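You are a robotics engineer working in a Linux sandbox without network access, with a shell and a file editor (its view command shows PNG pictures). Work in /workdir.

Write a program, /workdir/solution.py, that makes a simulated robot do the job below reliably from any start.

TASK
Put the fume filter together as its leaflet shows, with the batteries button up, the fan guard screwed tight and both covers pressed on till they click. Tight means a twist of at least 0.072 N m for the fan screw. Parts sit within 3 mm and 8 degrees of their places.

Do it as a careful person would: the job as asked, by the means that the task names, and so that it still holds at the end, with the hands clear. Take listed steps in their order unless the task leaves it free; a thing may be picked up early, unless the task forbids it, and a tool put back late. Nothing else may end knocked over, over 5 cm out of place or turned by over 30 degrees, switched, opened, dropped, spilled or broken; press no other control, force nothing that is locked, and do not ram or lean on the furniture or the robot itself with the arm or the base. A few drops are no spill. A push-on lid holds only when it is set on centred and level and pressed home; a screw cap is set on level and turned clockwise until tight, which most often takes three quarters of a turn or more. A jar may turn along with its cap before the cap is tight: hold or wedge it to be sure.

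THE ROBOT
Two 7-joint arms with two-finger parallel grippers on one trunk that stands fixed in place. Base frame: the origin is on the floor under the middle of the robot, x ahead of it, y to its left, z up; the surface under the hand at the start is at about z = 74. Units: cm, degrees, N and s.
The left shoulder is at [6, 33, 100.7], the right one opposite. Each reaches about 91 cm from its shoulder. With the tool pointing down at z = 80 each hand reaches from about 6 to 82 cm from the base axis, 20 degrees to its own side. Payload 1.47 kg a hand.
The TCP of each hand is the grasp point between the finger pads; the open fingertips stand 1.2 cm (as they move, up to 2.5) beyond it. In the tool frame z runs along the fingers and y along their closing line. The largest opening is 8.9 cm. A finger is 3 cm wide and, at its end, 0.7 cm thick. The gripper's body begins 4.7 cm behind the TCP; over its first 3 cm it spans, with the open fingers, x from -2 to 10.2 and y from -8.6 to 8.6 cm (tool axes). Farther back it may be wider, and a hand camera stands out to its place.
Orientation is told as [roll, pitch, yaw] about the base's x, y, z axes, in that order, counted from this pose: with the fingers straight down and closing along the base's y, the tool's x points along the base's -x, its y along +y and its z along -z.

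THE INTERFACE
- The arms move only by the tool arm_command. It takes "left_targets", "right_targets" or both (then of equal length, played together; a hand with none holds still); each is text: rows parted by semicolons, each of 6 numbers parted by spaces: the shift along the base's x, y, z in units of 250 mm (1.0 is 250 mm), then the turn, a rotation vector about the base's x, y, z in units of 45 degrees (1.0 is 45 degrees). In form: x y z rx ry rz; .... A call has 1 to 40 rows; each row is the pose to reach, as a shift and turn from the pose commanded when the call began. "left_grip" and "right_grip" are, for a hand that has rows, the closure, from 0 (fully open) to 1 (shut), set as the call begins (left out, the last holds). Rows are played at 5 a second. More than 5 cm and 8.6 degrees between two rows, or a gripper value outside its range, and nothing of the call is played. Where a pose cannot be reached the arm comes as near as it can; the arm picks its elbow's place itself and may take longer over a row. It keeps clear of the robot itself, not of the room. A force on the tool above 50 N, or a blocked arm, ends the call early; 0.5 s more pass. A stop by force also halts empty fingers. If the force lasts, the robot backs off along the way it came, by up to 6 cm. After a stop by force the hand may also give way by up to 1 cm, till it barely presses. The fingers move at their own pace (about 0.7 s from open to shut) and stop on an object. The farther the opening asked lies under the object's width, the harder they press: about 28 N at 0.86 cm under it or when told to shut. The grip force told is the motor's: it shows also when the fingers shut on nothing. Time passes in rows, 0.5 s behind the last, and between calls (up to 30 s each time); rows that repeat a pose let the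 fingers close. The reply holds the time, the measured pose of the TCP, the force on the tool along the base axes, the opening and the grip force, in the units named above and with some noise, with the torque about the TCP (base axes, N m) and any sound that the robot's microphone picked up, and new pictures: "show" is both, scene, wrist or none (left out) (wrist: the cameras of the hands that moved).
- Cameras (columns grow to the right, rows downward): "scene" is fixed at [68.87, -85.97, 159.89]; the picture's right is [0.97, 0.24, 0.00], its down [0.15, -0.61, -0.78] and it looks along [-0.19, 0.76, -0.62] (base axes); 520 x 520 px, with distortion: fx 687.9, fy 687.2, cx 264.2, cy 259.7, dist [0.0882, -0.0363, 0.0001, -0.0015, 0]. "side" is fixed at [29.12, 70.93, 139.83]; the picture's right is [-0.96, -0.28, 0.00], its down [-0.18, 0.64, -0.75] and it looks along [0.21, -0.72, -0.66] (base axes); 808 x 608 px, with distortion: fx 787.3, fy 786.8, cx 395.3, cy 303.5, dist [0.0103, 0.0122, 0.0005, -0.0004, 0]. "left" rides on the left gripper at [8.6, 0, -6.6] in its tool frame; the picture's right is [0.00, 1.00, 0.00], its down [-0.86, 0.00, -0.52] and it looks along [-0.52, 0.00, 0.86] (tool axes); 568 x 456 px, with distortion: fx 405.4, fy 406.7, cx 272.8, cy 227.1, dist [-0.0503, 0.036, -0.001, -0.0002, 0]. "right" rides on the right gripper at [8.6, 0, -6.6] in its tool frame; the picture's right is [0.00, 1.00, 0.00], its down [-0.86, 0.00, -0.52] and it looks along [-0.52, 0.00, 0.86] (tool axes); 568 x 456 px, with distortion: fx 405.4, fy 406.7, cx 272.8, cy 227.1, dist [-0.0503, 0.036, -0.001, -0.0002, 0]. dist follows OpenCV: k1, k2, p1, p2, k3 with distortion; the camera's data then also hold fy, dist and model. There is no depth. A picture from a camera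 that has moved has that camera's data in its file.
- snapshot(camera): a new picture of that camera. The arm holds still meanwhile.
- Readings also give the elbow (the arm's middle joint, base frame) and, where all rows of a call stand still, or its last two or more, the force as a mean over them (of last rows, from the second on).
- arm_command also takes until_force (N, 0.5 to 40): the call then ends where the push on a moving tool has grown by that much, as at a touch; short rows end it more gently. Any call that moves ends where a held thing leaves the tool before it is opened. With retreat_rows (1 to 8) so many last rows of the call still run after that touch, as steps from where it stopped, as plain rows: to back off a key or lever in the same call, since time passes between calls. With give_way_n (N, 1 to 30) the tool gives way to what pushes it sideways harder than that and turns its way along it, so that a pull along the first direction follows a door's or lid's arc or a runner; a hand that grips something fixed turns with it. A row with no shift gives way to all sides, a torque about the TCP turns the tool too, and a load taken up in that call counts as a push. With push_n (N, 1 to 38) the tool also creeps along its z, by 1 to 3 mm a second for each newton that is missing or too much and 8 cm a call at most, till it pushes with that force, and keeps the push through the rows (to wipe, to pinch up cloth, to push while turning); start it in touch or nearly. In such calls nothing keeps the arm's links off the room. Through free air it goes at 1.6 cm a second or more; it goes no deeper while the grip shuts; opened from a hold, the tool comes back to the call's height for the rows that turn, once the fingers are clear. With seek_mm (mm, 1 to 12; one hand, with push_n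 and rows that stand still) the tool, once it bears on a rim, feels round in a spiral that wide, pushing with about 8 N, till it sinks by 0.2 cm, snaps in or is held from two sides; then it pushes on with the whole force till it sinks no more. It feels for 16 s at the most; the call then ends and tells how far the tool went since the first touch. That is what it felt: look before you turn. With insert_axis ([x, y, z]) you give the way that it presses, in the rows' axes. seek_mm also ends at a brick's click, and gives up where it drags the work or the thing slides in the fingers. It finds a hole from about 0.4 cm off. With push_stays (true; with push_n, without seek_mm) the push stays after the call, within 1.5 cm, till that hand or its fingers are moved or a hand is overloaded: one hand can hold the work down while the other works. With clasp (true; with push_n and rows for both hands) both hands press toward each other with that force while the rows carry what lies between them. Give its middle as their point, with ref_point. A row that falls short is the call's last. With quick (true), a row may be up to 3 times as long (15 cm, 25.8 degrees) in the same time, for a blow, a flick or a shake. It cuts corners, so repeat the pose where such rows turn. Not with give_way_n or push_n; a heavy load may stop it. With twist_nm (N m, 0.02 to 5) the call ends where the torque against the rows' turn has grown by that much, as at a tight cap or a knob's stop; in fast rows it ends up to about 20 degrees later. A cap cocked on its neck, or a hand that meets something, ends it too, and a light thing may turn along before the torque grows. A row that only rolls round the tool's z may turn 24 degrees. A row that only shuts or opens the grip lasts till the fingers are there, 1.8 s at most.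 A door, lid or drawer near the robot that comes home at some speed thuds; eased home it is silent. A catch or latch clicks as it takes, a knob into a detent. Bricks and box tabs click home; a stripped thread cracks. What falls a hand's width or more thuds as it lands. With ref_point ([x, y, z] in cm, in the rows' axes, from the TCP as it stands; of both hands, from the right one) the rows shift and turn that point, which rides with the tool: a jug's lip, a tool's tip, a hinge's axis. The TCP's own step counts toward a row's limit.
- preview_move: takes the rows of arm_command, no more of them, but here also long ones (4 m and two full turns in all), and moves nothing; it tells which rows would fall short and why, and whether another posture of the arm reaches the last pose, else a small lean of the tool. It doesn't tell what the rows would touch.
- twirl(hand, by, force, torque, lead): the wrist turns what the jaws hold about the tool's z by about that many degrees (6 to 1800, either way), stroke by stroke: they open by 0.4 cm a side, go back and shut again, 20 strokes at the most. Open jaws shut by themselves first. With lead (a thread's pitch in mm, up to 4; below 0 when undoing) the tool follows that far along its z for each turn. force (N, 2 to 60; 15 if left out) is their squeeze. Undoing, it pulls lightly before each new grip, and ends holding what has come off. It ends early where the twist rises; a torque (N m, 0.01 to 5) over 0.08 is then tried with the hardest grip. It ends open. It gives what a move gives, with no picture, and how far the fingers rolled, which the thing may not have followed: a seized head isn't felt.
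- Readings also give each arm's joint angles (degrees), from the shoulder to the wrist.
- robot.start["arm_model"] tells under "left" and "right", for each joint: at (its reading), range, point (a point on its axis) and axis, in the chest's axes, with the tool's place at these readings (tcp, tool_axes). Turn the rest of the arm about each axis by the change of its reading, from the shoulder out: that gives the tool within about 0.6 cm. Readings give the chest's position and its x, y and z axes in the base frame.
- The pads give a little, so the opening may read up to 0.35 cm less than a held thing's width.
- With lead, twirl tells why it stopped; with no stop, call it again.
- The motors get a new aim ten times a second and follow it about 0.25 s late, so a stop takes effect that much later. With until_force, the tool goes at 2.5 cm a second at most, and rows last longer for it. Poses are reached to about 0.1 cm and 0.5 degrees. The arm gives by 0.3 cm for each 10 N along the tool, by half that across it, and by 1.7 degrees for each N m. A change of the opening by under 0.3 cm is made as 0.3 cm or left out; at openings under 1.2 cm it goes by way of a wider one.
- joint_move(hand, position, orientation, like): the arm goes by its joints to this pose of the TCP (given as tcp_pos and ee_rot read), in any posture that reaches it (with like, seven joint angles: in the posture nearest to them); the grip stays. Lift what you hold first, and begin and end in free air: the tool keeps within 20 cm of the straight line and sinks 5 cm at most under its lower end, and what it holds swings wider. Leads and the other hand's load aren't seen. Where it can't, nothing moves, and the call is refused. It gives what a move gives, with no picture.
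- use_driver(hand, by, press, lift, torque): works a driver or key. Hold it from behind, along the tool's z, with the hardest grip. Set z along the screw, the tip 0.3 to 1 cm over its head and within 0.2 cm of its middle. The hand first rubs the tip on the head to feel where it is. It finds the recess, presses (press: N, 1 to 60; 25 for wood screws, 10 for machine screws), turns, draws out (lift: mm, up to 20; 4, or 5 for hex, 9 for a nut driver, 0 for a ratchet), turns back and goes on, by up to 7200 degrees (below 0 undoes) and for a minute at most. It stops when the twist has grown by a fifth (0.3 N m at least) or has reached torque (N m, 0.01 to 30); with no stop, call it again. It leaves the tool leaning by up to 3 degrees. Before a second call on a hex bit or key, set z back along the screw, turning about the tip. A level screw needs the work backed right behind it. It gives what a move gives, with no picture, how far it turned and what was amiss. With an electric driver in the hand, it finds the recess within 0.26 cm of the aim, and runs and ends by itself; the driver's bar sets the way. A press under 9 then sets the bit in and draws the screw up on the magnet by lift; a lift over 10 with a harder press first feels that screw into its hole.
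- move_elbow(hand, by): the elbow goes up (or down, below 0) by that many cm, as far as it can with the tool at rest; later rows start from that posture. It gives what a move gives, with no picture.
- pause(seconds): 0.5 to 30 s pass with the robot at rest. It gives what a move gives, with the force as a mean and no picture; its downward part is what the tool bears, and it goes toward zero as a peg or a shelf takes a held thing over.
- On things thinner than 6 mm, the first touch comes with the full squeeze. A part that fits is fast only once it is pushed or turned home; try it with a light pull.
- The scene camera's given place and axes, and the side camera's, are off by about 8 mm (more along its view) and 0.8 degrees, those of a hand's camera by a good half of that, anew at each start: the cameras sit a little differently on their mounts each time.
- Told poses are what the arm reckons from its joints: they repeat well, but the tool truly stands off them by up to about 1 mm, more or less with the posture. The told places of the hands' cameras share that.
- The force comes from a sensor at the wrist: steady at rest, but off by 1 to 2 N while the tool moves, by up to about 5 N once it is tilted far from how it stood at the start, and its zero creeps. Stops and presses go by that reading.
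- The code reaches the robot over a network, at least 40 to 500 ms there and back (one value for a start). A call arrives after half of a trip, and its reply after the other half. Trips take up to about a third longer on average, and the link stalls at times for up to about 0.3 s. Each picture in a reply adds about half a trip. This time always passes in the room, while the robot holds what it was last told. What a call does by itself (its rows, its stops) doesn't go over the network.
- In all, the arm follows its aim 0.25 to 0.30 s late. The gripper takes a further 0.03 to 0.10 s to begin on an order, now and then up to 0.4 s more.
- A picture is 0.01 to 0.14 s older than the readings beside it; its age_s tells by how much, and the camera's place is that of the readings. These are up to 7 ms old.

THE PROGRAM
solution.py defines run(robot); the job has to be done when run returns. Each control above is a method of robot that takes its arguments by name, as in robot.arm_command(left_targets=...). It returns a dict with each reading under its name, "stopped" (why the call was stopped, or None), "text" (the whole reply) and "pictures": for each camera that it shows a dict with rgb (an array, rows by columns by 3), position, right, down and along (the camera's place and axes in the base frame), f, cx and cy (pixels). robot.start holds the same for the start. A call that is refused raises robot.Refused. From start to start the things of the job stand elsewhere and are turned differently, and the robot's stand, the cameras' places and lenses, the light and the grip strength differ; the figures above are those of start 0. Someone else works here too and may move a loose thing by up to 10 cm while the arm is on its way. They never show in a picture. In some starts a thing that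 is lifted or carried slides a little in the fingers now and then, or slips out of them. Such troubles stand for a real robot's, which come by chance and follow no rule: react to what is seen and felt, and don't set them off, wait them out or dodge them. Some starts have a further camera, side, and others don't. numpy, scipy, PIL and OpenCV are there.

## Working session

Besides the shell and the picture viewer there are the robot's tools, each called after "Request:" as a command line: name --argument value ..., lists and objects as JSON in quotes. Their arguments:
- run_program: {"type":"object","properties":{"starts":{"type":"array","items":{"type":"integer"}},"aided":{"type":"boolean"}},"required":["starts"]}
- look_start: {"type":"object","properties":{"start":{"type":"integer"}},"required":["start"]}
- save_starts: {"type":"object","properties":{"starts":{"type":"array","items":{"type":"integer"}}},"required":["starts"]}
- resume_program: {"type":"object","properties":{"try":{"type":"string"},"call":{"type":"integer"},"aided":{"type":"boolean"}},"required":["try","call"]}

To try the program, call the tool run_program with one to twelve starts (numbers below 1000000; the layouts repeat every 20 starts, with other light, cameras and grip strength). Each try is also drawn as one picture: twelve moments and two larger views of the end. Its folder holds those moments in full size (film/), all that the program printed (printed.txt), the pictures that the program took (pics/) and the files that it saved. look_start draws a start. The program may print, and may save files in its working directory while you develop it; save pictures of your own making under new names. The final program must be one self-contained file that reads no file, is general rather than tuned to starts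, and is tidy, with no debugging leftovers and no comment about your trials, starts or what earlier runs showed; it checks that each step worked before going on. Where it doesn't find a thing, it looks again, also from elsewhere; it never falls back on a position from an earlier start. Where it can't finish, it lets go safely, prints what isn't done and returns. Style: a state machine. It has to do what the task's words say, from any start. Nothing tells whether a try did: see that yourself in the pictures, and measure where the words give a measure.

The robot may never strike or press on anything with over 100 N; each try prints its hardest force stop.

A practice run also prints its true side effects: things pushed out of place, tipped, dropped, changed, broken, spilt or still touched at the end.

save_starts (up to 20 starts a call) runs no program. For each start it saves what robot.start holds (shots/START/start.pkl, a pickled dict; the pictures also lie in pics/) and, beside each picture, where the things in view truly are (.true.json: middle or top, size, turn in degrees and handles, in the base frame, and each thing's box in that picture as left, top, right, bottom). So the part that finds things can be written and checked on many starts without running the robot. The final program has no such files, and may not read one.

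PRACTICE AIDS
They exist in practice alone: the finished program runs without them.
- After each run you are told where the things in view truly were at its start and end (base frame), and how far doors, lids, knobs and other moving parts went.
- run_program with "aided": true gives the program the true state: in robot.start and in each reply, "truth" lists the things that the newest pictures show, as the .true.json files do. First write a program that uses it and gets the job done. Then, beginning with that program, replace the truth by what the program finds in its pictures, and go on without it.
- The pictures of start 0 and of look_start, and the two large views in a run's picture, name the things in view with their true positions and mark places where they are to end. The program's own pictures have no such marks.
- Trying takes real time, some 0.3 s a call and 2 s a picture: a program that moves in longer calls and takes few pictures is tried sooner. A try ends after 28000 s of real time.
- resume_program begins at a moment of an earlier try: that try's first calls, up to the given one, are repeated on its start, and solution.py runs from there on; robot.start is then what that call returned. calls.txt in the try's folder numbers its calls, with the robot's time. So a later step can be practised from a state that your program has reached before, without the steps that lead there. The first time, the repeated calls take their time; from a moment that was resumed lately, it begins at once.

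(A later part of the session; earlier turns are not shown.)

```bash
cd /workdir; cat src/f_search.py
```

```text
# --------------------------------------------------------------------------- finding the parts

class Trouble(Exception):
    """A step did not work out."""


class NoWay(Trouble):
    """The arm cannot get to a pose."""


class World:
    """What is known of the bench."""

    def __init__(self):
        self.housing = self.leaflet = None
        self.parts = []
        self.obstacles = Boxes()  # places at which something was felt that has not been seen
        self.mishaps = []         # the transfers in which taking a part has failed
        self.in_doubt = False     # whether the fan and its guard may have left their seats

    def level(self, height):
        return self.housing[2, 3] + height

    def loose(self, kind):
        return [part for part in self.parts if part.kind is kind and not part.fitted]

    def follow(self, views, without=None, screens=Boxes()):
        """Brings the place of the board, with all that is on it, up to date from views of the housing."""
        edges = sum((part.kind.edges.at(inverse(self.housing) @ part.pose) for part in self.parts
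                     if part.fitted and part.kind not in (SCREW, DRIVER) and part is not without), HOUSING_EDGES)
        fit = refit(views, edges, self.housing, (0.15, 0.15, 1e-3, 1e-3, 1e-3, 0.25), self.screens(without) + screens)
        note("housing", six(inverse(self.housing) @ fit.pose), round(fit.share, 2), fit.count); show(views[-1], edges, fit.pose, "housing")  #DEV
        if fit.share > 0.5 and fit.count > 50:
            for part in self.parts:
                part.pose = fit.pose @ inverse(self.housing) @ part.pose
            self.housing = fit.pose

    def screw_hole(self, screw, views, screens=Boxes()):
        """The top of the guard's hole that is nearest to a pose, as the views show it; None where
        they do not show the guard."""
        guard = next(part for part in self.parts if part.kind is GUARD)
        fit = refit(views, GUARD.edges, guard.pose, (0.15, 0.15, 0.03, 0.2, 0.2, 1),
                    self.screens(guard) + screens)
        note("guard", six(inverse(guard.pose) @ fit.pose), round(fit.share, 2), fit.count); show(views[0], GUARD.edges, fit.pose, "guard")  #DEV
        if fit.share < 0.45:
            self.in_doubt = True
            return None
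        holes = place(fit.pose, [(0, side * SCREW_Y, GUARD.size[2] / 2) for side in (1, -1)])
        return min(holes, key=lambda hole: np.linalg.norm(hole - screw[:3, 3]))

    def rack_shift(self, views, screens=Boxes()):
        """How the rack lies off its known place, as the views show it."""
        rack = self.housing @ RACK
        fit = fit_pose(views, RACK_EDGES, rack, (0.2, 0.2, 0.01, 0.01, 0.01, 0.5), NEAR, self.screens() + screens)
        note("rack", six(inverse(rack) @ fit.pose), round(fit.share, 2), fit.count); show(views[0], RACK_EDGES, fit.pose, "rack")  #DEV
        return fit.pose @ inverse(rack) if fit.share > 0.45 else np.eye(4)

    def free_racks(self, without=None):
        """The steps into those holes of the rack that no part takes up or covers, the roomiest first."""
        parts = sum((part.boxes for part in self.parts if part is not without), Boxes())
        rooms = {step: SCREW.boxes.at(self.housing @ step.seat).gap(parts, 9.0) for step in RACK_STEPS}
        return sorted((step for step in RACK_STEPS if rooms[step] > 0.3), key=rooms.get, reverse=True)

    def has_screw(self, seat, views):
        """Whether the views show a screw's seat, and none of them shows it empty."""
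        shown = [(view, hole) for view in views if (hole := self.screw_hole(seat, [view])) is not None]
        return bool(shown) and not any(looks_empty(view, hole) for view, hole in shown)

    def stands_plainly(self, part):
        """Whether a part stands upright on the board, with its middle well within the edge."""
        pose = inverse(self.housing) @ part.pose
        return (pose[2, 2] > 0.999 and abs(pose[2, 3] - part.kind.size[2] / 2 - BOARD_TOP) < 0.2
                and (pose[:2, 3] - 1 > BOARD[::2]).all() and (pose[:2, 3] + 1 < BOARD[1::2]).all())

    def lying_on_housing(self):
        """The loose parts that lie on the housing, the topmost first."""
        over = Boxes.spanning((-9.2, 9.2, -4, 4, 0, 9)).at(self.housing)
        parts = [part for part in self.parts
                 if not part.fitted and part.pose[2, 3] > self.level(0) and part.boxes.gap(over) < 0]
        return sorted(parts, key=lambda part: -part.pose[2, 3])

    def lying(self, without=None):
        """The blocks, the housing and the parts."""
        return sum((part.boxes for part in self.parts if part is not without),
                   (HOUSING_BOXES + BLOCK_BOXES).at(self.housing))

    def things(self, without=None):
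        """All that stands on the bench."""
        return self.lying(without) + LEAFLET_BOXES.at(self.leaflet)

    def screens(self, without=None):
        """What may hide a part's edges."""
        return (self.things(without) + BOARD_BOXES.at(self.housing)).grown(-0.08)

    def floor(self, points, without=None):
        """The height of what lies under each point."""
        tops = (self.lying(without) + BOARD_BOXES.at(self.housing)).tops(np.reshape(points, (-1, 3)))
        return np.maximum(tops, self.level(TABLE_TOP)).reshape(np.shape(points)[:-1])

    def within(self, points):
        """Which points lie on or round the board, and before the leaflet."""
        x, y, _ = np.moveaxis(place(inverse(self.housing), points), -1, 0)
        along, _, before = np.moveaxis(place(inverse(self.leaflet), points), -1, 0)
        return ((x > BOARD[0] - 12) & (x < BOARD[1] + 14) & (y > BOARD[2] - 5) & (y < BOARD[3] + 12)
                & ((before > 0.1) | (np.abs(along) > LEAFLET_WIDTH / 2 + 1)))


class Shades:
    """For each pixel of a view, from 0 to 1, how well it fits the look of each kind of part."""

    def __init__(self, view, world):
        self.free = view.free > 0
        self.greener, self.bluer = np.moveaxis(view.tint - view.mount.white.astype(np.float32), 2, 0).copy()
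        self.light = np.log(view.soft.max(2) + 10)
        plain = np.log(view.rgb.mean(2) + 10)
        self.detail = np.abs(cv2.GaussianBlur(plain, (0, 0), 0.6) - cv2.GaussianBlur(plain, (0, 0), 1.6))
        self.scale = view.focal[0] / (view.eye[2] - world.level(BOARD_TOP))  # pixels to a cm
        self.housing = view.outline(HOUSING_BOXES.at(world.housing)) > 0
        self.wood = view.covered(BOARD_BOXES.at(world.housing)) & ~self.housing
        self.table = ~(self.wood | self.housing | view.covered(LEAFLET_BOXES.at(world.leaflet)))

    def usual(self, image, surface):
        chosen = surface & self.free
        return np.percentile(image[chosen], 60) if chosen.any() else 0.0

    def thin(self, image, across):
        """By how much streaks and spots up to so many cm across stand over their ground."""
        disc = cv2.getStructuringElement(cv2.MORPH_ELLIPSE, (2 * round(across * self.scale / 2) + 1,) * 2)
        return cv2.morphologyEx(image, cv2.MORPH_TOPHAT, disc)

    def green(self):
        return ramp(self.greener - 0.6 * self.bluer, 0.13, 0.24) * ramp(self.greener, 0.06, 0.18)

    def blue(self):
        return ramp(self.bluer, 0.28, 0.45) * ramp(self.bluer - self.greener, 0.1, 0.25)

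    def yellow(self):
        return ramp(self.bluer - 1.3 * self.greener, -0.38, -0.58)

    def orange(self):
        return ramp(self.greener - 0.25 * self.bluer, -0.14, -0.22)

    def grey(self):
        """Neither coloured nor wood."""
        wood = min(self.usual(self.bluer, self.wood), -0.3)
        return (ramp(self.bluer, wood + 0.05, wood + 0.2) * (1 - self.blue)
                * ramp(self.greener - self.bluer, 0.3, 0.2) * (1 - self.green))

    def dark(self):
        darker = self.wood.astype(np.float32)
        for surface in (self.housing, self.table):
            darker[surface] = ramp(self.light[surface] - self.usual(self.light, surface), -0.1, -0.45)
        return self.grey * darker

    def grille(self):
        slots = cv2.GaussianBlur(self.thin(-self.light, 0.6), (0, 0), 0.4 * self.scale)
        return ramp(slots, 0.03, 0.15) * cv2.GaussianBlur(self.grey, (0, 0), 0.4 * self.scale)

    def shiny(self):
        detail = cv2.GaussianBlur(self.detail, (0, 0), 1.1)
        busy = ramp(detail - 1.3 * np.median(detail), 0.003, 0.025)
        corners = cv2.cornerMinEigenVal(self.light, 2 * round(0.8 * self.scale) + 1)
        compact = ramp(np.sqrt(np.maximum(corners, 0)) * self.scale, 0.08, 0.25)  # no part of a long line
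        gleam = np.where(self.wood, self.thin(self.bluer, 1.5), 0.5 * self.thin(self.light, 1.3))
        return compact * (0.4 * busy + 0.6 * ramp(gleam, 0.03, 0.25) * np.minimum(1, 0.3 + 2 * busy))


def off_rest(kind, pose):
    """How many degrees a pose leans from the nearest in which the part rests on a level surface."""
    return angle_between(nearest_up(kind, pose), pose[2, :3])


def nearest_up(kind, pose):
    """The part's own axis that would point up if it settled from this pose."""
    if kind.is_round:
        ups = [np.r_[unit(pose[2, :2] + 1e-9) * np.linalg.norm(rest[2, :2]), rest[2, 2]] for rest in kind.rests]
    else:
        ups = [(rest @ spin)[2, :3] for rest in kind.rests for spin in kind.turns]
    return max(ups, key=lambda up: up @ pose[2, :3])


def is_level(kind, pose):
    return off_rest(kind, pose) < 3


class Search:
    """Looks for one kind of part in some views: first by its colours, then by its edges."""

    def __init__(self, world, kind, views, without=None):
        self.world, self.kind, self.views, self.without = world, kind, views, without
        self.screens = world.screens(without)
        self.votes = {view: self.votes_of(view, kind.colours) for view in views}

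    def votes_of(self, view, colours):
        """For each pixel, from -1 to 1, whether it shows such a part; 0 where it cannot tell."""
        view.shades = view.shades or Shades(view, self.world)
        likeness = np.max([getattr(view.shades, colour) for colour in colours], 0)
        known = sum((part.boxes for part in self.world.parts if part is not self.without),
                    BLOCK_BOXES.at(self.world.housing))
        clear = view.free * (1 - view.outline(known.grown(0.1)))
        return cv2.GaussianBlur(((2 * likeness - 1) * clear).astype(np.float32), (0, 0), 0.8)

    def seeds(self, most, thorough):
        """The patches that look most like the part: a point of each, and from where it was seen."""
        found, span = [], sorted(self.kind.size)[1]
        for view in self.views:
            votes = self.votes[view] if thorough else (
                self.votes_of(view, self.kind.colours[:1]) * (view.shades.wood + 0.6 * view.shades.table))
            votes = np.maximum(votes, 0)[::2, ::2]
            blur = max(0.25 * span, 0.35) * view.shades.scale / 2
            weight = cv2.GaussianBlur(votes, (0, 0), blur) - 0.8 * cv2.GaussianBlur(votes, (0, 0), 3 * blur)
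            peaks = (weight == ndimage.maximum_filter(weight, int(2 * blur) + 3)) & (weight > 0.02)
            pixels = [2 * pixel for pixel in np.argwhere(peaks)[:, ::-1] if view.inside(2 * pixel, 12)]
            for column, row in pixels:
                point = view.on_level((column, row), self.world.level(BOARD_TOP + min(self.kind.size) / 2))[0]
                found.append((weight[row // 2, column // 2], point, view.eye))
        seeds = []
        for _, point, eye in sorted(found, key=lambda entry: -entry[0]):
            if self.world.within(point) and all(np.linalg.norm(point - other) > 0.4 * span + 1 for other, _ in seeds):
                seeds.append((point, eye))
        return seeds[:most]

    def best_views(self, point, most=4):
        """The nearest views that show a point."""
        shown = [view for view in self.views if view.inside(view.project(point), 15)
                 and not (view.fingers() + self.screens).hide(view.eye, point[None])[0]]
        return sorted(shown, key=lambda view: np.linalg.norm(view.eye - point))[:most]

    def attitudes(self, leaning):
        """Rotations to try: the part's rests, or else the leans between them, at all yaws."""
        kind = self.kind
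        if leaning:
            leans = (22, 45, 68) + (112, 135) * (kind in (SCREW, DRIVER))
            rests = [turn(axis, lean) for axis in (Y, X)[:2 - kind.is_round] for lean in leans]
        else:
            rests = kind.rests[:2 if kind.is_round else 3]
        upright = [kind.is_round and abs(rest[2, 2]) > 0.99 for rest in rests]
        whole = leaning or kind in (SCREW, DRIVER)
        return [turn(Z, yaw) @ rest for rest, same in zip(rests, upright)
                for yaw in range(0, 1 if same else 360 if whole else 180, 15 if leaning else 10)]

    def levels(self, point, eye):
        """The heights of the surfaces on which a part that is seen along this ray may rest."""
        heights = self.world.level(np.arange(TABLE_TOP, 4, 0.5))
        ray = eye + np.outer((heights - eye[2]) / (point[2] - eye[2]), point - eye)
        points = ray[:, None] + 1.2 * compass(4)
        floors = self.world.floor(points, self.without)
        over = points[..., 2] - floors
        return np.unique(np.round(floors[(over > 0) & (over < max(self.kind.size) / 2 + 0.5)], 2))[:3]

    def evidence(self, pose, view, shifts, edges=None):
        """How well a view bears out a pose, for each of some shifts of it:
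        by the given edges alone, else by all of the part's edges and colours."""
        middle, trust = pose[:3, 3], 0.0 if edges else self.kind.trust
        edges, skin = (edges or self.kind.edges).at(pose), self.kind.skin @ pose[:3, :3].T
        areas = skin[:, 1] @ unit(view.eye - middle)
        some, patches = (np.flatnonzero(shown) for shown in (edges.facing(view.eye), areas > 0))
        some, patches = some[::1 + len(some) // 70], patches[::1 + len(patches) // 50]
        points, count = np.r_[edges.points[some], middle + skin[patches, 0]], len(some)
        pixels = view.project(points)
        ways = view.project(points[:count] + 0.01 * edges.ways[some]) - pixels[:count]
        layers = np.round(np.arctan2(ways[:, 0], -ways[:, 1]) * 8 / np.pi).astype(int) % 8
        shown = view.inside(pixels) & ~self.screens.hide(view.eye, points + 0.03 * (view.eye - points))
        moves = view.project(middle + shifts) - view.project(middle)
        columns, rows = (np.clip((pixels[:, None, k] + moves[:, k] + 0.5).astype(int), 0, view.size[k] - 1)
                         for k in (0, 1))
        shown = shown[:, None] * view.free[rows, columns]
        edged = view.slopes[layers[:, None], rows[:count], columns[:count]].astype(float) * shown[:count]
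        coloured = self.votes[view][rows[count:], columns[count:]] * shown[count:]
        return edged.sum(0) / max(count, 1) + trust * areas[patches] @ coloured / (areas[patches].sum() + 1e-6)

    def guesses(self, point, eye, views, leaning, most=5):
        """The poses near a seed that the views bear out best."""
        steps = np.linspace(-1, 1, 17) * (0.4 + max(self.kind.size) / 4.5)
        shifts = np.array([(x, y, 0) for x in steps for y in steps])
        found = []
        for level, attitude in itertools.product(self.levels(point, eye), self.attitudes(leaning)):
            height = level - place(attitude, self.kind.hull)[:, 2].min()
            pose = placed_at(attitude, eye + (point - eye) * (height - eye[2]) / (point[2] - eye[2]))
            merits = sum(self.evidence(pose, view, shifts) for view in views)
            found.append((merits.max(), shift(*shifts[merits.argmax()]) @ pose))
        found.sort(key=lambda entry: -entry[0])
        return [pose for merit, pose in found[:most] if merit > 0.6 * found[0][0]]

    def polished(self, pose, views, leaning):
        """A guess moved in ever smaller steps to where the evidence is greatest, and its merit."""
        slants = range(-leaning, leaning + 1)
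        ways = np.array(list(itertools.product(range(-3, 4), range(-3, 4), slants)))
        for size in (1.0, 0.6, 0.35, 0.2):
            tries, shifts = [], 0.1 * size * ways
            for yaw, lean in itertools.product((0, -1, 1), slants):
                spin = turn(Z, 5 * size * yaw) @ turn(np.cross(Z, pose[:3, 2]) + 1e-9, 9 * size * lean)
                turned = placed_at(spin @ pose, pose[:3, 3])
                merits = sum(self.evidence(turned, view, shifts) for view in views) / len(views)
                tries.append((merits.max(), shift(*shifts[merits.argmax()]) @ turned))
            merit, pose = max(tries, key=lambda entry: entry[0])
        ends = np.outer((-2.7, 2.7), unit(pose[:3, 2] * (1, 1, 0) + 1e-9))
        beyond = sum(self.evidence(pose, view, ends) for view in views) / len(views)
        return pose, 2 * (merit - max(0.0, beyond.max()))  # a rib or a line of print runs on past its ends

    def marked(self, edges, pose, views):
        """Some edges at a pose, with what the views show near them."""
        return Fit(pose, [find_marks(view, edges, pose, 3, self.screens + view.fingers()) for view in views])

    def proof(self, pose, views):
        """From 0 to 1, how plainly the views show both the head and the shank of a screw."""
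        head, shank = (np.mean([self.evidence(pose, view, np.zeros((1, 3)), edges) for view in views])
                       for edges in (HEAD_EDGES, SHANK_EDGES))
        fit = self.marked(SCREW.edges, pose, views)
        return (min(head / 0.21, shank / 0.35, 1) + min(fit.support(1.2) / max(0.6 * fit.count, 1), 1)) / 2

    def levelled(self, pose):
        """The nearest pose in which the part rests on a level surface."""
        way = pose[:3, :3] @ nearest_up(self.kind, pose)
        level = placed_at(turn(np.cross(way, Z) + 1e-9, angle_between(way, Z)) @ pose, pose[:3, 3])
        floors = self.world.floor(pose[:3, 3] + 0.3 * compass(4), self.without)
        drops = floors - place(level, self.kind.edges.points)[:, 2].min()
        return raised(level, drops[np.abs(drops).argmin()])

    def fitted(self, guess, views, spreads, pivot=None, rounds=NEAR):
        """A guess moved onto the edges in the views, and its merit from 0 to 1."""
        fit = fit_pose(views, self.kind.edges, guess, spreads, rounds, self.screens, pivot)
        skin, votes, areas = self.kind.skin @ fit.pose[:3, :3].T, 0.0, 1e-6
        for view in views:
            pixels = view.project(fit.pose[:3, 3] + skin[:, 0])
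            shown = np.maximum(skin[:, 1] @ unit(view.eye - fit.pose[:3, 3]), 0) * view.inside(pixels)
            votes, areas = votes + shown @ view.sample(pixels[None], self.votes[view])[0], areas + shown.sum()
        return fit.pose, fit.share * (0.75 + 0.25 * votes / areas)

    def track(self, pose, views):
        """A known pose brought up to date, and its merit. Its height and lean are kept."""
        if self.kind is SCREW:
            return self.polished(pose, views, False)
        lean = 0.03 if is_level(self.kind, pose) and self.kind is not DRIVER else 2.0
        yaw = 0.01 if self.kind.is_round and abs(pose[2, 2]) > 0.99 else 6.0
        return self.fitted(pose, views, (0.4, 0.4, 0.01 + lean / 20, lean, lean, yaw))

    def refined(self, guess, views):
        """The best pose near a guess, and its merit; lying level unless the views speak against it."""
        if self.kind is SCREW:
            pose, merit = self.polished(guess, views, not is_level(SCREW, guess))
        else:
            pose, merit = self.fitted(guess, views, (0.4, 0.4, 0.15, 5, 5, 8))
        level = self.levelled(pose)
        found = [] if is_level(self.kind, pose) and distance(level, pose) < 0.35 else [(pose, merit)]
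        if off_rest(self.kind, pose) < 20:
            found.append(self.track(level, views))
        if self.kind is SCREW:
            found = [(pose, merit * ramp(self.proof(pose, views), 0.65, 0.95)) for pose, merit in found]
        return max(found, key=self.rank)

    def rank(self, entry):
        """A merit, less what makes the pose unlikely."""
        kind, (pose, merit) = self.kind, entry
        sunk = (kind.bulk or kind.boxes).at(pose).grown(-0.2).gap(self.screens) < 0
        if sunk or kind.boxes.at(pose).gap(self.screens + BENCH_BOXES.at(self.world.housing)) > 0.5:
            merit -= 1 if kind is SCREW else 0.25
        vain = sum(distance(pose, mishap.pose) < 1 for mishap in self.world.mishaps)
        return (merit - 0.07 * (vain + (not is_level(kind, pose)))
                - 0.05 * (abs(nearest_up(kind, pose)[2] ** 2 - kind.rests[0][2, 2] ** 2) > 0.5))

    def righted(self, pose, views):
        """The pose or its turn upside down, whichever the telling edges bear out better."""
        def telling(candidate):
            fit = self.marked(self.kind.tell, candidate, views)
            return fit.support(1.5) - 0.4 * fit.count + candidate[2, 2]
        flips = [] if self.kind in (SCREW, DRIVER) else [pose @ UPSIDE_DOWN]
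        return max([pose] + flips, key=telling)

    def around(self, point, eye, thorough=True, hints=()):
        """The best pose near a seed and its rank, or None. Hints are poses that the part may be near."""
        views = self.best_views(point)
        if not views:
            return None
        found = [self.refined(self.fitted(hint, views, (1, 1, 1, 15, 15, 15), rounds=WIDE)[0], views)
                 for hint in hints if self.kind is not SCREW]
        found += [self.refined(guess, views) for guess in self.guesses(point, eye, views[:3], False)]
        if max(map(self.rank, found), default=0.0) < 0.72 and (thorough or len(self.levels(point, eye)) != 1):
            found += [self.refined(guess, views) for guess in self.guesses(point, eye, views[:3], True)]
        best = max(found, key=self.rank, default=None)
        return best and (best[0], self.rank(best) - 0.2 * (len(views) == 1))

    def best(self, thorough, shunned=()):
        """The likeliest pose of such a part and its rank, or None."""
        found = [self.in_rack()] if self.kind is SCREW else []
        for point, eye in self.seeds(12 if thorough else 6, thorough):
            entry = self.around(point, eye, thorough)
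            if entry and all(distance(entry[0], pose) > 1.5 for pose in shunned):
                found.append(entry)
                if entry[1] > 0.6 and is_level(self.kind, entry[0]):
                    break
        return likeliest(found)

    def near(self, point, hints):
        """The likeliest pose of such a part at or round a point and its rank, or None."""
        found = self.around(point, self.views[0].eye, True, hints)
        return found if found and found[1] > 0.6 else likeliest((found, self.best(True)))

    def misses(self, pose):
        """Whether the views show a pose's place, but no such part there."""
        views = self.best_views(pose[:3, 3])
        return bool(views) and self.track(pose, views)[1] < 0.25

    def in_rack(self):
        """The likeliest pose of a screw that stands in the rack and its merit, or None."""
        seats = [self.world.housing @ step.seat for step in self.world.free_racks(self.without)]
        found = [self.track(seat, views) for seat in seats if (views := self.best_views(place(seat, HEAD * Z)))]
        note("in rack?", [(six(inverse(self.world.housing) @ pose)[:3], round(merit, 2)) for pose, merit in found])  #DEV
        return likeliest(found)

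    def in_stand(self):
        """The likeliest pose of the driver in its stand, where it may lean a little, and its merit."""
        tip = self.world.housing @ STAND @ shift(z=DRIVER_TIP)
        views = self.best_views(place(tip, -2 * DRIVER_TIP * Z))
        if not views:
            return self.world.housing @ STAND, 0.0
        leans = [UPRIGHT] + [turn(axis, 3) for axis in compass(4)]
        return likeliest(self.fitted(tip @ lean @ turn(Z, yaw) @ shift(z=-DRIVER_TIP), views,
                                     (0.05, 0.05, 0.03, 2, 2, 10), tip)
                         for lean in leans for yaw in range(-20, 160, 30))


def likeliest(entries):
    return max(filter(None, entries), key=lambda entry: entry[1], default=None)


def looks_empty(view, hole):
    """Whether a screw hole in the guard shows as a dark spot."""
    inside, around = (view.sample(view.project(hole + points)[None], view.soft)[0].mean(1)
                      for points in (np.r_[0.08 * compass(12), 0.2 * compass(12)], 0.55 * compass(24)))
    note("hole", round(np.percentile(inside, 85) / np.percentile(around, 60), 2))  #DEV
    return np.percentile(inside, 85) < 0.78 * np.percentile(around, 60)
```

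```bash
cd /workdir; cat src/g_planning.py
```

```text
# --------------------------------------------------------------------------- planning

TRAVEL_HEIGHT = 6.7  # over the board: clear of any part that stands on it
CARRYING_STEP = 3.0  # from one row to the next


class Space:
    """The room that one hand has among the things."""

    def __init__(self, world, hand, without=None):
        self.world, self.hand = world, hand
        self.things = world.things(without) + world.obstacles
        if not any(part.kind is DRIVER for part in world.parts):
            self.things += DRIVER.boxes.at(world.housing @ STAND)
        self.solids = self.things + (BENCH_BOXES + UNSEEN_BOXES).at(world.housing) + TRUNK
        self.bulky = self.things + OTHER_SHOULDER[hand].grown(3)

    def room(self, tool, width, load=Boxes(), enough=1.0):
        """The gap that hand, load and arm keep beyond their margins; -inf out of reach."""
        reached = posture(self.hand, tool)
        if reached is None:
            return -math.inf
        width = round(width, 1)
        room = (finger_boxes(width) + load).at(tool).gap(self.things, enough)
        if room > 0:
            room = min(room, hand_boxes(width).at(tool).gap(self.solids, enough + 0.4) - 0.4)
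        if room > 0:
            room = min(room, arm_boxes(reached[1], tool).gap(self.bulky, enough + 1) - 1)
        return room

    def room_along(self, poses, width, load=Boxes()):
        room = 1.0
        for pose in poses:
            room = min(room, self.room(pose, width, load))
            if room <= 0:
                break
        return room

    def arc(self, start, end, count):
        """So many poses on the tool's way from start to end when the joints turn evenly."""
        first, last = (posture(self.hand, pose)[0] for pose in (start, end))
        return [forward(self.hand, first + share * (last - first))[0] for share in np.arange(1, count + 1) / count]

    def between(self, start, end):
        """Poses on the straight way from start to end, turning as the joints would;
        None where the arm cannot follow them."""
        if any(posture(self.hand, pose) is None for pose in (start, end)):
            return None
        count = math.ceil(max(distance(start, end) / CARRYING_STEP, 1e-6))
        while True:
            poses = [placed_at(turned, shifted[:3, 3]) for turned, shifted
                     in zip(self.arc(start, end, count)[:-1], straight(start, end, count))] + [end]
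            swing = max(swivel(a, b) for a, b in zip([start] + poses, poses))
            if swing < 8:
                break
            count = math.ceil(count * swing / 7.5)
        postures = [posture(self.hand, pose) for pose in [start] + poses]
        if any(reached is None for reached in postures):
            return None
        return poses if np.abs(np.diff([angles for angles, _ in postures], axis=0)).max() < 30 else None

    def swings(self, start, leg, width):
        """As few poses of a leg as will do when the joints swing from each to the next."""
        arc, half = self.arc(start, leg[-1], len(leg)), len(leg) // 2
        if not half or (min(pose[2, 3] for pose in arc) > min(start[2, 3], leg[-1][2, 3]) - 0.8
                        and max(map(distance, arc, leg)) < 14
                        and self.room_along(arc, width) > 0.7 * self.room_along(leg, width)):
            return leg[-1:]
        return self.swings(start, leg[:half], width) + self.swings(leg[half - 1], leg[half:], width)

    def route(self, start, end, width, load=Boxes()):
        """Legs of poses that lead from start to end over the things, or None."""
        if posture(self.hand, end) is None:
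            return None
        wanted = 0.7 * max(0.01, min(self.room(pose, width, load) for pose in (start, end)))
        shoulder = np.array([6.0, 33 * SIDE[self.hand], 0.0])
        low = [(finger_boxes(round(width, 1)) + load).at(pose).corners()[..., 2].min()
               for pose in (start, end)]
        for rise, back in sorted(itertools.product((0, 3, 6, 10, 15), (0, 4, 9, 16)), key=sum):
            level = self.world.level(BOARD_TOP + TRAVEL_HEIGHT + rise)
            stops = [raised(pose, max(0.0, level - under)) for pose, under in zip((start, end), low)]
            stops = [shift(*back * unit((shoulder - pose[:3, 3]) * (1, 0.5, 0))) @ pose for pose in stops]
            legs = [self.between(a, b) for a, b in zip([start] + stops, stops + [end])
                    if not np.allclose(a, b, atol=1e-3)]
            if None not in legs and all(self.room_along(leg, width, load) >= wanted for leg in legs):
                return legs
        return None


def straight(start, end, count):
    """So many poses on the shortest way from start to end, the last at end."""
    spin, way = rotation_vector(end @ inverse(start)), end[:3, 3] - start[:3, 3]
    return [placed_at(nudge(np.r_[0, 0, 0, spin * share]) @ start, start[:3, 3] + way * share)
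            for share in np.arange(1, count + 1) / count]


def squared(kind, hold):
    """How a part at this pose in the tool ends up once the pads have centred and aligned it."""
    own = np.abs(hold[1, :3]).argmax()
    across = kind.is_round and abs(hold[1, 2]) < 0.75
    old = hold[:3, 2 if kind.is_round else own]
    new = old * (1, 0, 1) if across else Y * np.sign(old[1])
    point = place(hold, HEAD * Z * (kind is SCREW and across))
    return shift(*point * (1, 0, 1)) @ turn(np.cross(old, new) + 1e-12, angle_between(old, new)) @ shift(*-point) @ hold


@dataclass
class Transfer:
    """How one hand takes a part and puts it somewhere."""
    hand: str
    part: Part
    grip: Grip
    pose: np.ndarray  # the part's pose, or a turn of it that looks the same
    take: np.ndarray  # the tool's pose when the fingers shut
    opening: float
    cost: float
    goal: np.ndarray = None  # where the part is to be let go, in the housing's frame

    @property
    def hold(self):
        return squared(self.part.kind, inverse(self.take) @ self.pose)


class Planner:
    """Finds grips and places for one part."""

    def __init__(self, world, part, tools):
        self.world, self.part, self.kind, self.tools = world, part, part.kind, tools
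        self.spaces = {hand: Space(world, hand, part) for hand in HANDS}

    def deepest(self, pose, grip, floor=None):
        """How deep the fingers may go on the part at a pose before they meet the floor under it."""
        tool, width = pose @ grip.tool(0), round(grip.width, 1)
        if tool[2, 2] > -0.3:
            return -math.inf
        tips = (finger_boxes(width) + finger_boxes(min(OPEN, width + 1))).at(tool).corners()[::2].reshape(-1, 3)
        gap = (tips[:, 2] - (floor or self.world.floor(tips, self.part))).min()
        return min(grip.most, (gap - (0.0 if self.kind is SCREW else 0.17)) / -tool[2, 2])

    def hover(self, take, opening):
        """The tool's pose from which the part is looked at first."""
        hover = take @ shift(z=-6.5)
        lowest = finger_boxes(round(opening, 1)).at(hover).corners()[..., 2].min()
        return raised(hover, max(0.0, self.world.level(BOARD_TOP + TRAVEL_HEIGHT) - lowest))

    def room_to_take(self, hand, take, width, opening):
        space = self.spaces[hand]
        return min(space.room_along([take] + straight(take, self.hover(take, opening), 3), opening),
                   space.room_along([take, raised(take, 3.0)], width))

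    def effort(self, hand, pose):
        """A cost for poses far from where the hand is, near the end of its reach, or tried in vain."""
        angles = posture(hand, pose)[0]
        tight = np.clip(1 - np.minimum(angles - JOINT_RANGE[:, 0], JOINT_RANGE[:, 1] - angles) / 15, 0, 1)
        now = self.tools[hand]
        vain = sum(0.3 + (distance(pose, tried.take) < 1.5 and swivel(pose, tried.take) < 20)
                   for tried in self.world.mishaps if tried.hand == hand)
        return 0.6 * tight.sum() + min(distance(pose, now), 10) / 60 + min(swivel(pose, now), 90) / 300 + vain

    def taking(self, hand, pose, grip, most):
        """The best way to take the part at a pose with a grip, at most so deep; None if there is none."""
        ways = []
        if self.kind.is_round and abs(pose[2, 2]) < 0.99:
            pose = frame(pose[:3, 2], np.cross(Z, pose[:3, 2]), pose[:3, 3])
        for variant in (pose @ spin for spin in self.kind.turns):
            roll = abs(variant[2] @ grip.pose[:, 1])
            if roll > (0.3 if self.kind.is_round else 0.45):
                continue
            depth = min(most, self.deepest(variant, grip))
            if depth < grip.least:
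                continue
            take = variant @ grip.tool(depth)
            span = 2 * np.abs(place(inverse(take) @ variant, self.kind.hull)[:, 1]).max()
            for spare in (1.8, 0.9):
                opening = min(OPEN, max(grip.width, span) + spare)
                room = self.room_to_take(hand, take, grip.width, opening)
                if room > 0.2:
                    cost = grip.cost + 2.8 - room - spare + most - depth + 3 * roll + self.effort(hand, take)
                    ways.append(Transfer(hand, self.part, grip, variant, take, opening, cost))
                if room > 0.2 or room == -math.inf:
                    break
        return cheapest(ways)

    def putting(self, transfer, goals):
        """The transfer with the best of the goals, or None where the hand has no room at any."""
        space, hold, width, ways = self.spaces[transfer.hand], transfer.hold, transfer.grip.width, []
        for goal in goals:
            put = goal @ inverse(hold)
            above = straight(put, raised(put, 3.5 + self.kind.size[2]), 3)
            room = min(space.room(put, width), space.room_along([put] + above, min(OPEN, width + 0.7)))
            if room > 0.08:
                ways.append(replace(transfer, goal=inverse(self.world.housing) @ goal,
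                                    cost=transfer.cost + 1 - room + self.effort(transfer.hand, put) / 2))
        return cheapest(ways)

    def transfers(self, pose, goals, grips, floor):
        """Transfers from a pose to one of the goals, over a floor: the best for each grip and hand."""
        for grip in sorted(grips, key=lambda grip: grip.cost):
            most = self.deepest(goals[0], grip, self.world.level(floor))
            for hand in HANDS if most >= grip.least else ():
                transfer = self.taking(hand, pose, grip, most)
                transfer = transfer and self.putting(transfer, goals)
                if transfer:
                    yield transfer

    def fitting(self, step, pose=None):
        """The best transfer straight to a step's seat, or None."""
        goal = self.world.housing @ raised(step.seat, step.fall)
        goals = [goal @ spin for spin in self.kind.turns if spin[2, 2] > 0]
        return cheapest(self.transfers(self.part.pose if pose is None else pose, goals,
                                       [grip for grip in self.kind.grips if grip.fits], step.floor))

    def pointing(self, hand, point, hold):
        """The tool's pose that has the driver's tip at a point: upright if the arm reaches that,
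        else leaning a little; None if it does not reach there."""
        inward = np.cross(point - (6, 33 * SIDE[hand], 0), Z)
        for lean in range(9):
            attitude = turn(inward, lean) @ facing(hand, 90)
            pose = placed_at(attitude, point - attitude[:3, :3] @ place(hold, DRIVER_TIP * Z))
            if self.spaces[hand].room_along([pose, raised(pose, 2.5)], DRIVER.size[1]) > 0:
                return pose
        return None

    def driving(self, screws):
        """The best way to take the driver from behind, by a hand that reaches these screws; or None."""
        ways, points = [], [place(screw, (over - SCREW_TIP) * Z) for screw in screws for over in (0.7, 2.1)]
        for hand, grip in itertools.product(HANDS, (grip for grip in DRIVER.grips if grip.tilt < 1)):
            transfer = self.part.pose[2, 2] > 0.98 and self.taking(hand, self.part.pose, grip, grip.most)
            poses = [self.pointing(hand, point, transfer.hold) for point in points] if transfer else [None]
            if all(pose is not None for pose in poses):
                lean = max(angle_between(pose[:3, 2], -Z) for pose in poses)
                back = frame(Z, (inverse(self.world.housing) @ transfer.pose)[:3, 1], STAND[:3, 3])
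                ways.append(replace(transfer, cost=transfer.cost + lean, goal=back))
        return cheapest(ways)

    def spots(self, rest):
        """Free places on the board for the part in a rest, the roomiest near the housing first."""
        things, found, spots = self.spaces["right"].things, [], []
        probe = Boxes.rod(0.5, 0.2, 3.0)
        reach = np.linalg.norm(place(rest, self.kind.hull)[:, :2], axis=1).max()
        for x, y in itertools.product(range(-27, 28, 3), range(-18, 8, 3)):
            spot = self.world.housing @ shift(x, y, BOARD_TOP)
            room = probe.at(spot).gap(things, 9.0) - reach
            if room > 0.6:
                found.append((math.hypot(x, y + 12) / 6 - min(room, 4.5), spot))
        for _, spot in sorted(found, key=lambda entry: entry[0]):
            if all(distance(spot, other) > 5 for other in spots):
                spots.append(spot)
        return spots[:8]

    def prospect(self, step, pose, handy):
        """What the next transfer would cost from a pose: to the seat from a handy rest, else upright."""
        if handy:
            transfer = self.fitting(step, pose)
        else:
            transfer = cheapest(self.taking(hand, pose, grip, grip.most) for hand in HANDS
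                                for grip in self.kind.grips if abs(grip.tilt - 45) < 1)
        return transfer.cost if transfer else math.inf

    def placings(self, step):
        """Groups of poses in which the part would be good to be had: one group for each spot and rest."""
        for rest in (rest for rest in self.kind.rests if rest[2, 2] > -0.5):
            for spot in self.spots(rest):
                poses = [spot @ turn(Z, yaw) @ self.kind.resting(rest) for yaw in range(0, 360, 30)]
                period = 12 if rest[2, 2] < 0.99 else 1 if self.kind.is_round else 6
                costs = [self.prospect(step, pose, rest is self.kind.rests[0]) for pose in poses[:period]]
                good = [pose for pose, cost in zip(poses, itertools.cycle(costs)) if cost < min(costs) + 0.5]
                if good:
                    yield good

    def staging(self, step):
        """A transfer to a free place from which the part is better to be had, or None."""
        grips = [grip for grip in self.kind.grips
                 if any(self.taking(hand, self.part.pose, grip, grip.most) for hand in HANDS)]
        for goals in self.placings(step) if grips else ():
            transfer = cheapest(itertools.islice(self.transfers(self.part.pose, goals, grips, BOARD_TOP), 6))
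            if transfer:
                return transfer
        return None


def cheapest(transfers):
    return min(filter(None, transfers), key=lambda transfer: transfer.cost, default=None)
```

```bash
cd /workdir; cat src/h_arm.py
```

```text
# --------------------------------------------------------------------------- moving

class Arm:
    """One arm: keeps track of the commanded pose and moves by absolute poses."""

    def __init__(self, robot, hand):
        self.robot, self.hand, self.mount = robot, hand, Mount()
        self.reading = robot.start
        self.commanded = self.told
        self.gripped = None  # the opening at which the fingers stopped on a part
        self.sounds = ""

    def read(self, name):
        return self.reading[f"{self.hand}_{name}"]

    @property
    def told(self):
        pose = shift(*self.read("tcp_pos"))
        pose[:3, :3] = Rotation.from_euler("xyz", self.read("ee_rot"), degrees=True).as_matrix()
        return pose @ DOWN

    @property
    def tool(self):
        return self.mount.base @ self.told @ self.mount.tool

    @property
    def aim(self):
        return self.mount.base @ self.commanded @ self.mount.tool

    @property
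    def width(self):
        return self.read("grip_width")

    def as_told(self, pose):
        return inverse(self.mount.base) @ pose @ inverse(self.mount.tool)

    def call(self, control, **arguments):
        self.reading = getattr(self.robot, control)(**arguments)
        self.sounds += str(self.reading.get("heard") or "")
        if self.gripped and self.width < self.gripped - 0.3:
            self.gripped, self.commanded = None, self.told
            raise Trouble("the part has left the fingers")
        return self.reading["stopped"]

    def play(self, poses, opening=None, **options):
        """Plays poses as rows. Returns why the call was stopped, or None."""
        poses = [self.as_told(pose) for pose in poses]
        rows = [np.r_[(pose[:3, 3] - self.commanded[:3, 3]) / 25,
                      rotation_vector(pose @ inverse(self.commanded)) / 45] for pose in poses]
        options[f"{self.hand}_targets"] = ";".join(" ".join(f"{v:.6f}" for v in row) for row in rows)
        if opening is not None:
            options[f"{self.hand}_grip"] = float(np.clip(1 - opening / OPEN, 0, 1))
        stopped = self.call("arm_command", **options)
        strayed = stopped or distance(self.told, poses[-1]) > 1.5 or "push_n" in options
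        self.commanded = self.told if strayed else poses[-1]
        return stopped

    def glide(self, target, step=3.0, rest=0, **options):
        """Goes straight to a pose, step cm a row, and stays there for rest rows."""
        count = math.ceil(max(distance(target, self.aim) / step, swivel(target, self.aim) / 7, 1e-6))
        return self.play(straight(self.aim, target, min(count, 40 - rest)) + [target] * rest, **options)

    def follow(self, legs):
        """Plays the legs of a route, coming to rest at each corner."""
        poses = [pose for leg in legs for pose in leg + leg[-1:]]
        for first in range(0, len(poses), 40):
            stopped = self.play(poses[first:first + 40])
            if stopped:
                return stopped
        return None

    def steer(self, target, steps=3, **options):
        """Goes to a pose in a few calls, each making up for what the one before fell short."""
        for pose in straight(self.tool, target, steps):
            stopped = self.glide(pose @ inverse(self.tool) @ self.aim, 0.5, **options)
            if stopped:
                return stopped
        return None

    def feel(self, target, force, step=0.5):
        """Goes to a pose, or as far as a touch: a stop past which a further go does not get."""
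        for go in range(4):
            before = self.tool
            if not self.glide(target, step, until_force=force):
                return False
            if go and distance(before, self.tool) < 0.1:
                break
        return True

    def press(self, pushes):
        """Presses along the tool, ever harder, till something is heard to snap. Returns whether it was."""
        for push in pushes:
            if "snap" not in self.sounds:
                self.play([self.aim] * 8, push_n=push)
        return "snap" in self.sounds

    def set_opening(self, opening):
        self.gripped = None
        self.play([self.aim], opening)

    def swing(self, target):
        """Goes by the joints to a pose in free air. Unlike rows, this ends in the posture that was planned."""
        told = self.as_told(target)
        angles = Rotation.from_matrix((told @ inverse(DOWN))[:3, :3]).as_euler("xyz", degrees=True)
        stopped = self.call("joint_move", hand=self.hand, position=told[:3, 3].tolist(),
                            orientation=angles.tolist(), like=posture(self.hand, target)[0].tolist())
        self.commanded = self.told if stopped else told
        return stopped

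    def look(self):
        return View(self.robot.snapshot(camera=self.hand)["pictures"][self.hand], self.width, self.mount)


GLANCES = ((0, 0), (90, 0), (90, 50), (180, 10), (45, 15), (135, 15), (90, 31), (0, 15), (45, -10))


def parked(hand):
    return placed_at(facing(hand, 60), (28, SIDE[hand] * 50, 105))


class Rig:
    """The two arms at the bench: one works while the other waits aside."""

    def __init__(self, robot, world):
        self.world = world
        self.arms = {hand: Arm(robot, hand) for hand in HANDS}
        self.arm = self.arms["right"]
        self.part = self.hold = None  # the part in the fingers, and its pose in the tool
        self.hold_seen = False        # whether the last look bore that pose out
        self.slid = False             # whether it has slid by a way that is not known in full

    @property
    def load(self):
        return self.part.kind.boxes.at(self.hold) if self.part else Boxes()

    @property
    def held(self):
        return self.arm.tool @ self.hold

    def use(self, hand):
        if hand != self.arm.hand:
            self.travel(parked(self.arm.hand))
            self.arm = self.arms[hand]

    def rise(self):
        """Goes straight up until the fingers and their load are over the parts."""
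        lowest = (finger_boxes(round(self.arm.width, 1)) + self.load).at(self.arm.tool).corners()[..., 2].min()
        way = self.world.level(BOARD_TOP + TRAVEL_HEIGHT) - lowest
        if way > 0.1:
            self.arm.glide(raised(self.arm.aim, way), 2.0)

    def travel(self, goal):
        """Goes to a pose over the things: with a load on a straight way, else by the joints."""
        arm, space = self.arm, Space(self.world, self.arm.hand, self.part)
        legs = space.route(arm.aim, goal, arm.width, self.load)
        if legs is None and not self.part:
            self.rise()
            arm.swing(parked(arm.hand))
            legs = space.route(arm.aim, goal, arm.width)
        if legs is None:
            raise NoWay("the arm finds no way")
        stopped = arm.follow(legs) if self.part else any(self.sweep(leg, space) for leg in legs)
        if stopped or distance(arm.tool, goal) > 0.8 or swivel(arm.tool, goal) > 3:
            raise Trouble("the arm was stopped on its way")

    def sweep(self, leg, space):
        """Goes along a leg by the joints; where that is refused, by rows. Returns whether it was stopped."""
        arm = self.arm
        try:
            return any(arm.swing(pose) for pose in space.swings(arm.aim, leg, arm.width))
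        except arm.robot.Refused:
            nearest = np.argmin([distance(pose, arm.aim) + swivel(pose, arm.aim) for pose in leg])
            return arm.glide(leg[nearest]) or arm.follow([leg[nearest:]])

    def outlook(self, hand, yaw, pitch, point, away):
        """A free pose from which the hand's camera sees a point from about so far; or None."""
        space = Space(self.world, hand)
        for more in range(0, 10, 2):
            pose = aimed_at(facing(hand, yaw, pitch), point, away + more)
            lowest = (finger_boxes(OPEN) + hand_boxes(OPEN)).at(pose).corners()[..., 2].min()
            if lowest > self.world.level(BOARD_TOP + TRAVEL_HEIGHT) and space.room(pose, OPEN) > 0.6:
                return pose
        return None

    def views_from(self, hand, poses):
        self.use(hand)
        views = []
        for pose in poses:
            with contextlib.suppress(NoWay):
                self.travel(pose)
                views.append(self.arm.look())
        return views

    def views_of(self, point, away=19):
        """Up to four views of a point from different sides, by the hand that is best placed for it."""
        poses = {hand: [self.outlook(hand, yaw, pitch, point, away) for yaw, pitch in GLANCES] for hand in HANDS}
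        hand = max(HANDS, key=lambda hand: 2 * sum(pose is not None for pose in poses[hand][:4])
                   + 1.5 * (hand == self.arm.hand) + SIDE[hand] * point[1] / 20)
        return self.views_from(hand, [pose for pose in poses[hand] if pose is not None][:4])

    def grasp(self, transfer):
        """Shuts the fingers on a part and checks that they hold it as planned."""
        arm, kind, width = self.arm, transfer.part.kind, transfer.grip.width
        hold = squared(kind, inverse(arm.tool) @ transfer.pose)
        arm.set_opening(0.0 if kind in (SCREW, DRIVER) else width - 0.9)
        least = width - 0.4 if kind is not SCREW else 0.8 if transfer.grip.fits else 0.35
        if not least < arm.width < width + (0.4 if kind is not SCREW or transfer.grip.fits else 1.5):
            arm.set_opening(transfer.opening)
            raise Trouble("the fingers missed the part")
        if kind is DRIVER and (arm.width > 3.27) != (abs(hold[1, 1]) > 0.7):  # its sides look much alike
            hold, transfer.goal = hold @ turn(Z, 90), transfer.goal @ turn(Z, 90)
        arm.gripped, self.part, self.hold, self.slid = arm.width, transfer.part, hold, False

    def slid_fit(self, views, guess, pivot, shifts, depth):
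        """The best fit of the held part, from guesses that are shifted and spun in the plane of the pads.
        The pivot's y axis stands square to that plane; along its z axis the guess is good to depth."""
        kind = self.part.kind
        spins, lean = ((0,), 0.1) if kind is SCREW else ((0, -5, 5, -10, 10), 0.5)
        tries = [(fit_pose(views, kind.edges, pivot @ shift(*way) @ turn(Y, spin) @ inverse(pivot) @ guess,
                           (0.3, 0.03, depth, 0.2, lean, 0.2), NEAR, pivot=pivot), spin)
                 for way in shifts for spin in spins]
        return max(tries, key=lambda entry: entry[0].share - 0.1 * distance(entry[0].pose, guess)
                   - 0.015 * abs(entry[1]))[0]

    def check_hold(self, views):
        """Measures how the part sits in the fingers, where it may have slid."""
        view, kind = views[-1], self.part.kind
        guess = view.tool @ self.hold
        if kind is SCREW:  # its lean cannot be told from the views, so that is left as it is
            pivot, spreads = guess, (0.01, 0.01, 0.15, 0.1, 0.1, 0.1)
        else:
            pivot = view.tool @ shift(z=fingertip(self.arm.width) - 0.8)
            spreads = (0.1, 0.03, 0.015, 0.2, 0.3, 6 if kind is DRIVER else 0.2)
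        fit = fit_pose(views, kind.edges, guess, spreads, NEAR[1:], pivot=pivot)
        firm = slid = fit  #DEV
        if fit.share < 0.8 and kind is not SCREW:
            reach = 6 if kind is DRIVER else 3
            shifts = [(0.3 * k, 0, depth) for k in range(-reach, reach + 1) for depth in (0, -0.2, 0.35)]
            ray = frame(guess[:3, 3] - view.eye, view.tool[:3, 1], guess[:3, 3])
            slid = self.slid_fit(views, guess, ray, shifts, 0.025)
            if slid.share > fit.share + 0.2:
                fit, self.slid = slid, True
        note("hold", kind.name, six(inverse(pivot) @ fit.pose @ inverse(guess) @ pivot), round(firm.share, 2), round(slid.share, 2), fit.count, "SLID" * self.slid); show(view, kind.edges, fit.pose, "hold")  #DEV
        self.hold_seen = fit.share > 0.3
        if self.hold_seen:
            self.hold = inverse(view.tool) @ fit.pose

    def come_down(self, tool):
        """Brings the held part down to a pose of the tool and checks its hold.
        Returns views that show it before different grounds, all as from that pose."""
        self.travel(raised(tool, 2.5))
        views = [self.arm.look()]
        self.arm.glide(tool, 1.0, until_force=5)
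        views.append(self.arm.look())
        views = [view.as_from(views[-1]) for view in views]
        self.check_hold(views)
        return views

    def gauge(self, pose, views):
        """Feels how far the held part has slid along the camera's line of sight, which the views cannot
        tell: sets it down on a rim, beside the pose in which its foot is level with that rim."""
        arm, kind, view = self.arm, self.part.kind, views[-1]
        space, beside = Space(self.world, arm.hand, self.part), 0.6 * unit(arm.tool[:3, 1] * (1, 1, 0))
        outward = np.copysign(1, beside @ (pose - self.world.housing)[:3, 3])
        pose = max((shift(*side * beside) @ pose for side in (outward, -outward)),
                   key=lambda pose: space.room(self.carrying(pose, 1.0), arm.width, self.load))
        arm.steer(self.carrying(pose, 0.8), 2, until_force=4)
        if arm.feel(self.carrying(pose, -0.7), 2, 0.06):
            guess, lower = view.tool @ self.hold, self.held[2, 3] - pose[2, 3]
            foot = place(guess, -kind.size[2] / 2 * np.sign(guess[2, 2]) * Z)
            way = (foot - view.eye) * lower / (view.eye[2] - foot[2])
            fit = self.slid_fit(views, shift(*way) @ guess, frame(-Z, view.tool[:3, 1], foot + way), [(0, 0, 0)], 0.003)
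            note("gauge", round(lower, 2), six(inverse(view.tool) @ fit.pose @ inverse(guess) @ view.tool), round(fit.share, 2)); show(view, kind.edges, fit.pose, "hold")  #DEV
            self.hold, self.slid = inverse(view.tool) @ fit.pose, False
        arm.glide(raised(arm.aim, pose[2, 3] + 0.9 - self.held[2, 3]), 0.5)

    def carrying(self, pose, over=0.0):
        """The tool's pose that has the held part so far over a pose."""
        return raised(pose, over) @ inverse(self.hold)

    def lower(self, pose, force, rim=0.0, beyond=0.3):
        """Lowers the held part to a little beyond a pose, or till it bears on something; it creeps
        past a rim that lies so far over the pose. Returns how far over the pose it ends."""
        for over, step in ((max(rim - 0.3, -beyond), 0.06), (-beyond, 0.3)):
            way = pose[2, 3] + over - self.held[2, 3]
            if way < -0.1 and self.arm.feel(raised(self.arm.aim, way), force, step):
                break
        note("lowered", six(shift(*-pose[:3, 3]) @ self.held @ inverse(pose) @ shift(*pose[:3, 3])))  #DEV
        return self.held[2, 3] - pose[2, 3]

    def lose(self):
        """Takes note that the held part has fallen: it lies somewhere under the hand."""
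        floor = self.world.floor(self.held[None, :3, 3], self.part)[0]
        self.part.pose = raised(self.held, floor + 1 - self.held[2, 3])
        self.part = self.hold = None

    def release(self):
        self.part.pose = self.held
        self.arm.set_opening(np.clip(self.arm.width + 0.8, 1.8, OPEN))
        self.part = self.hold = None
        self.arm.glide(raised(self.arm.aim, 5), 2.0)
```

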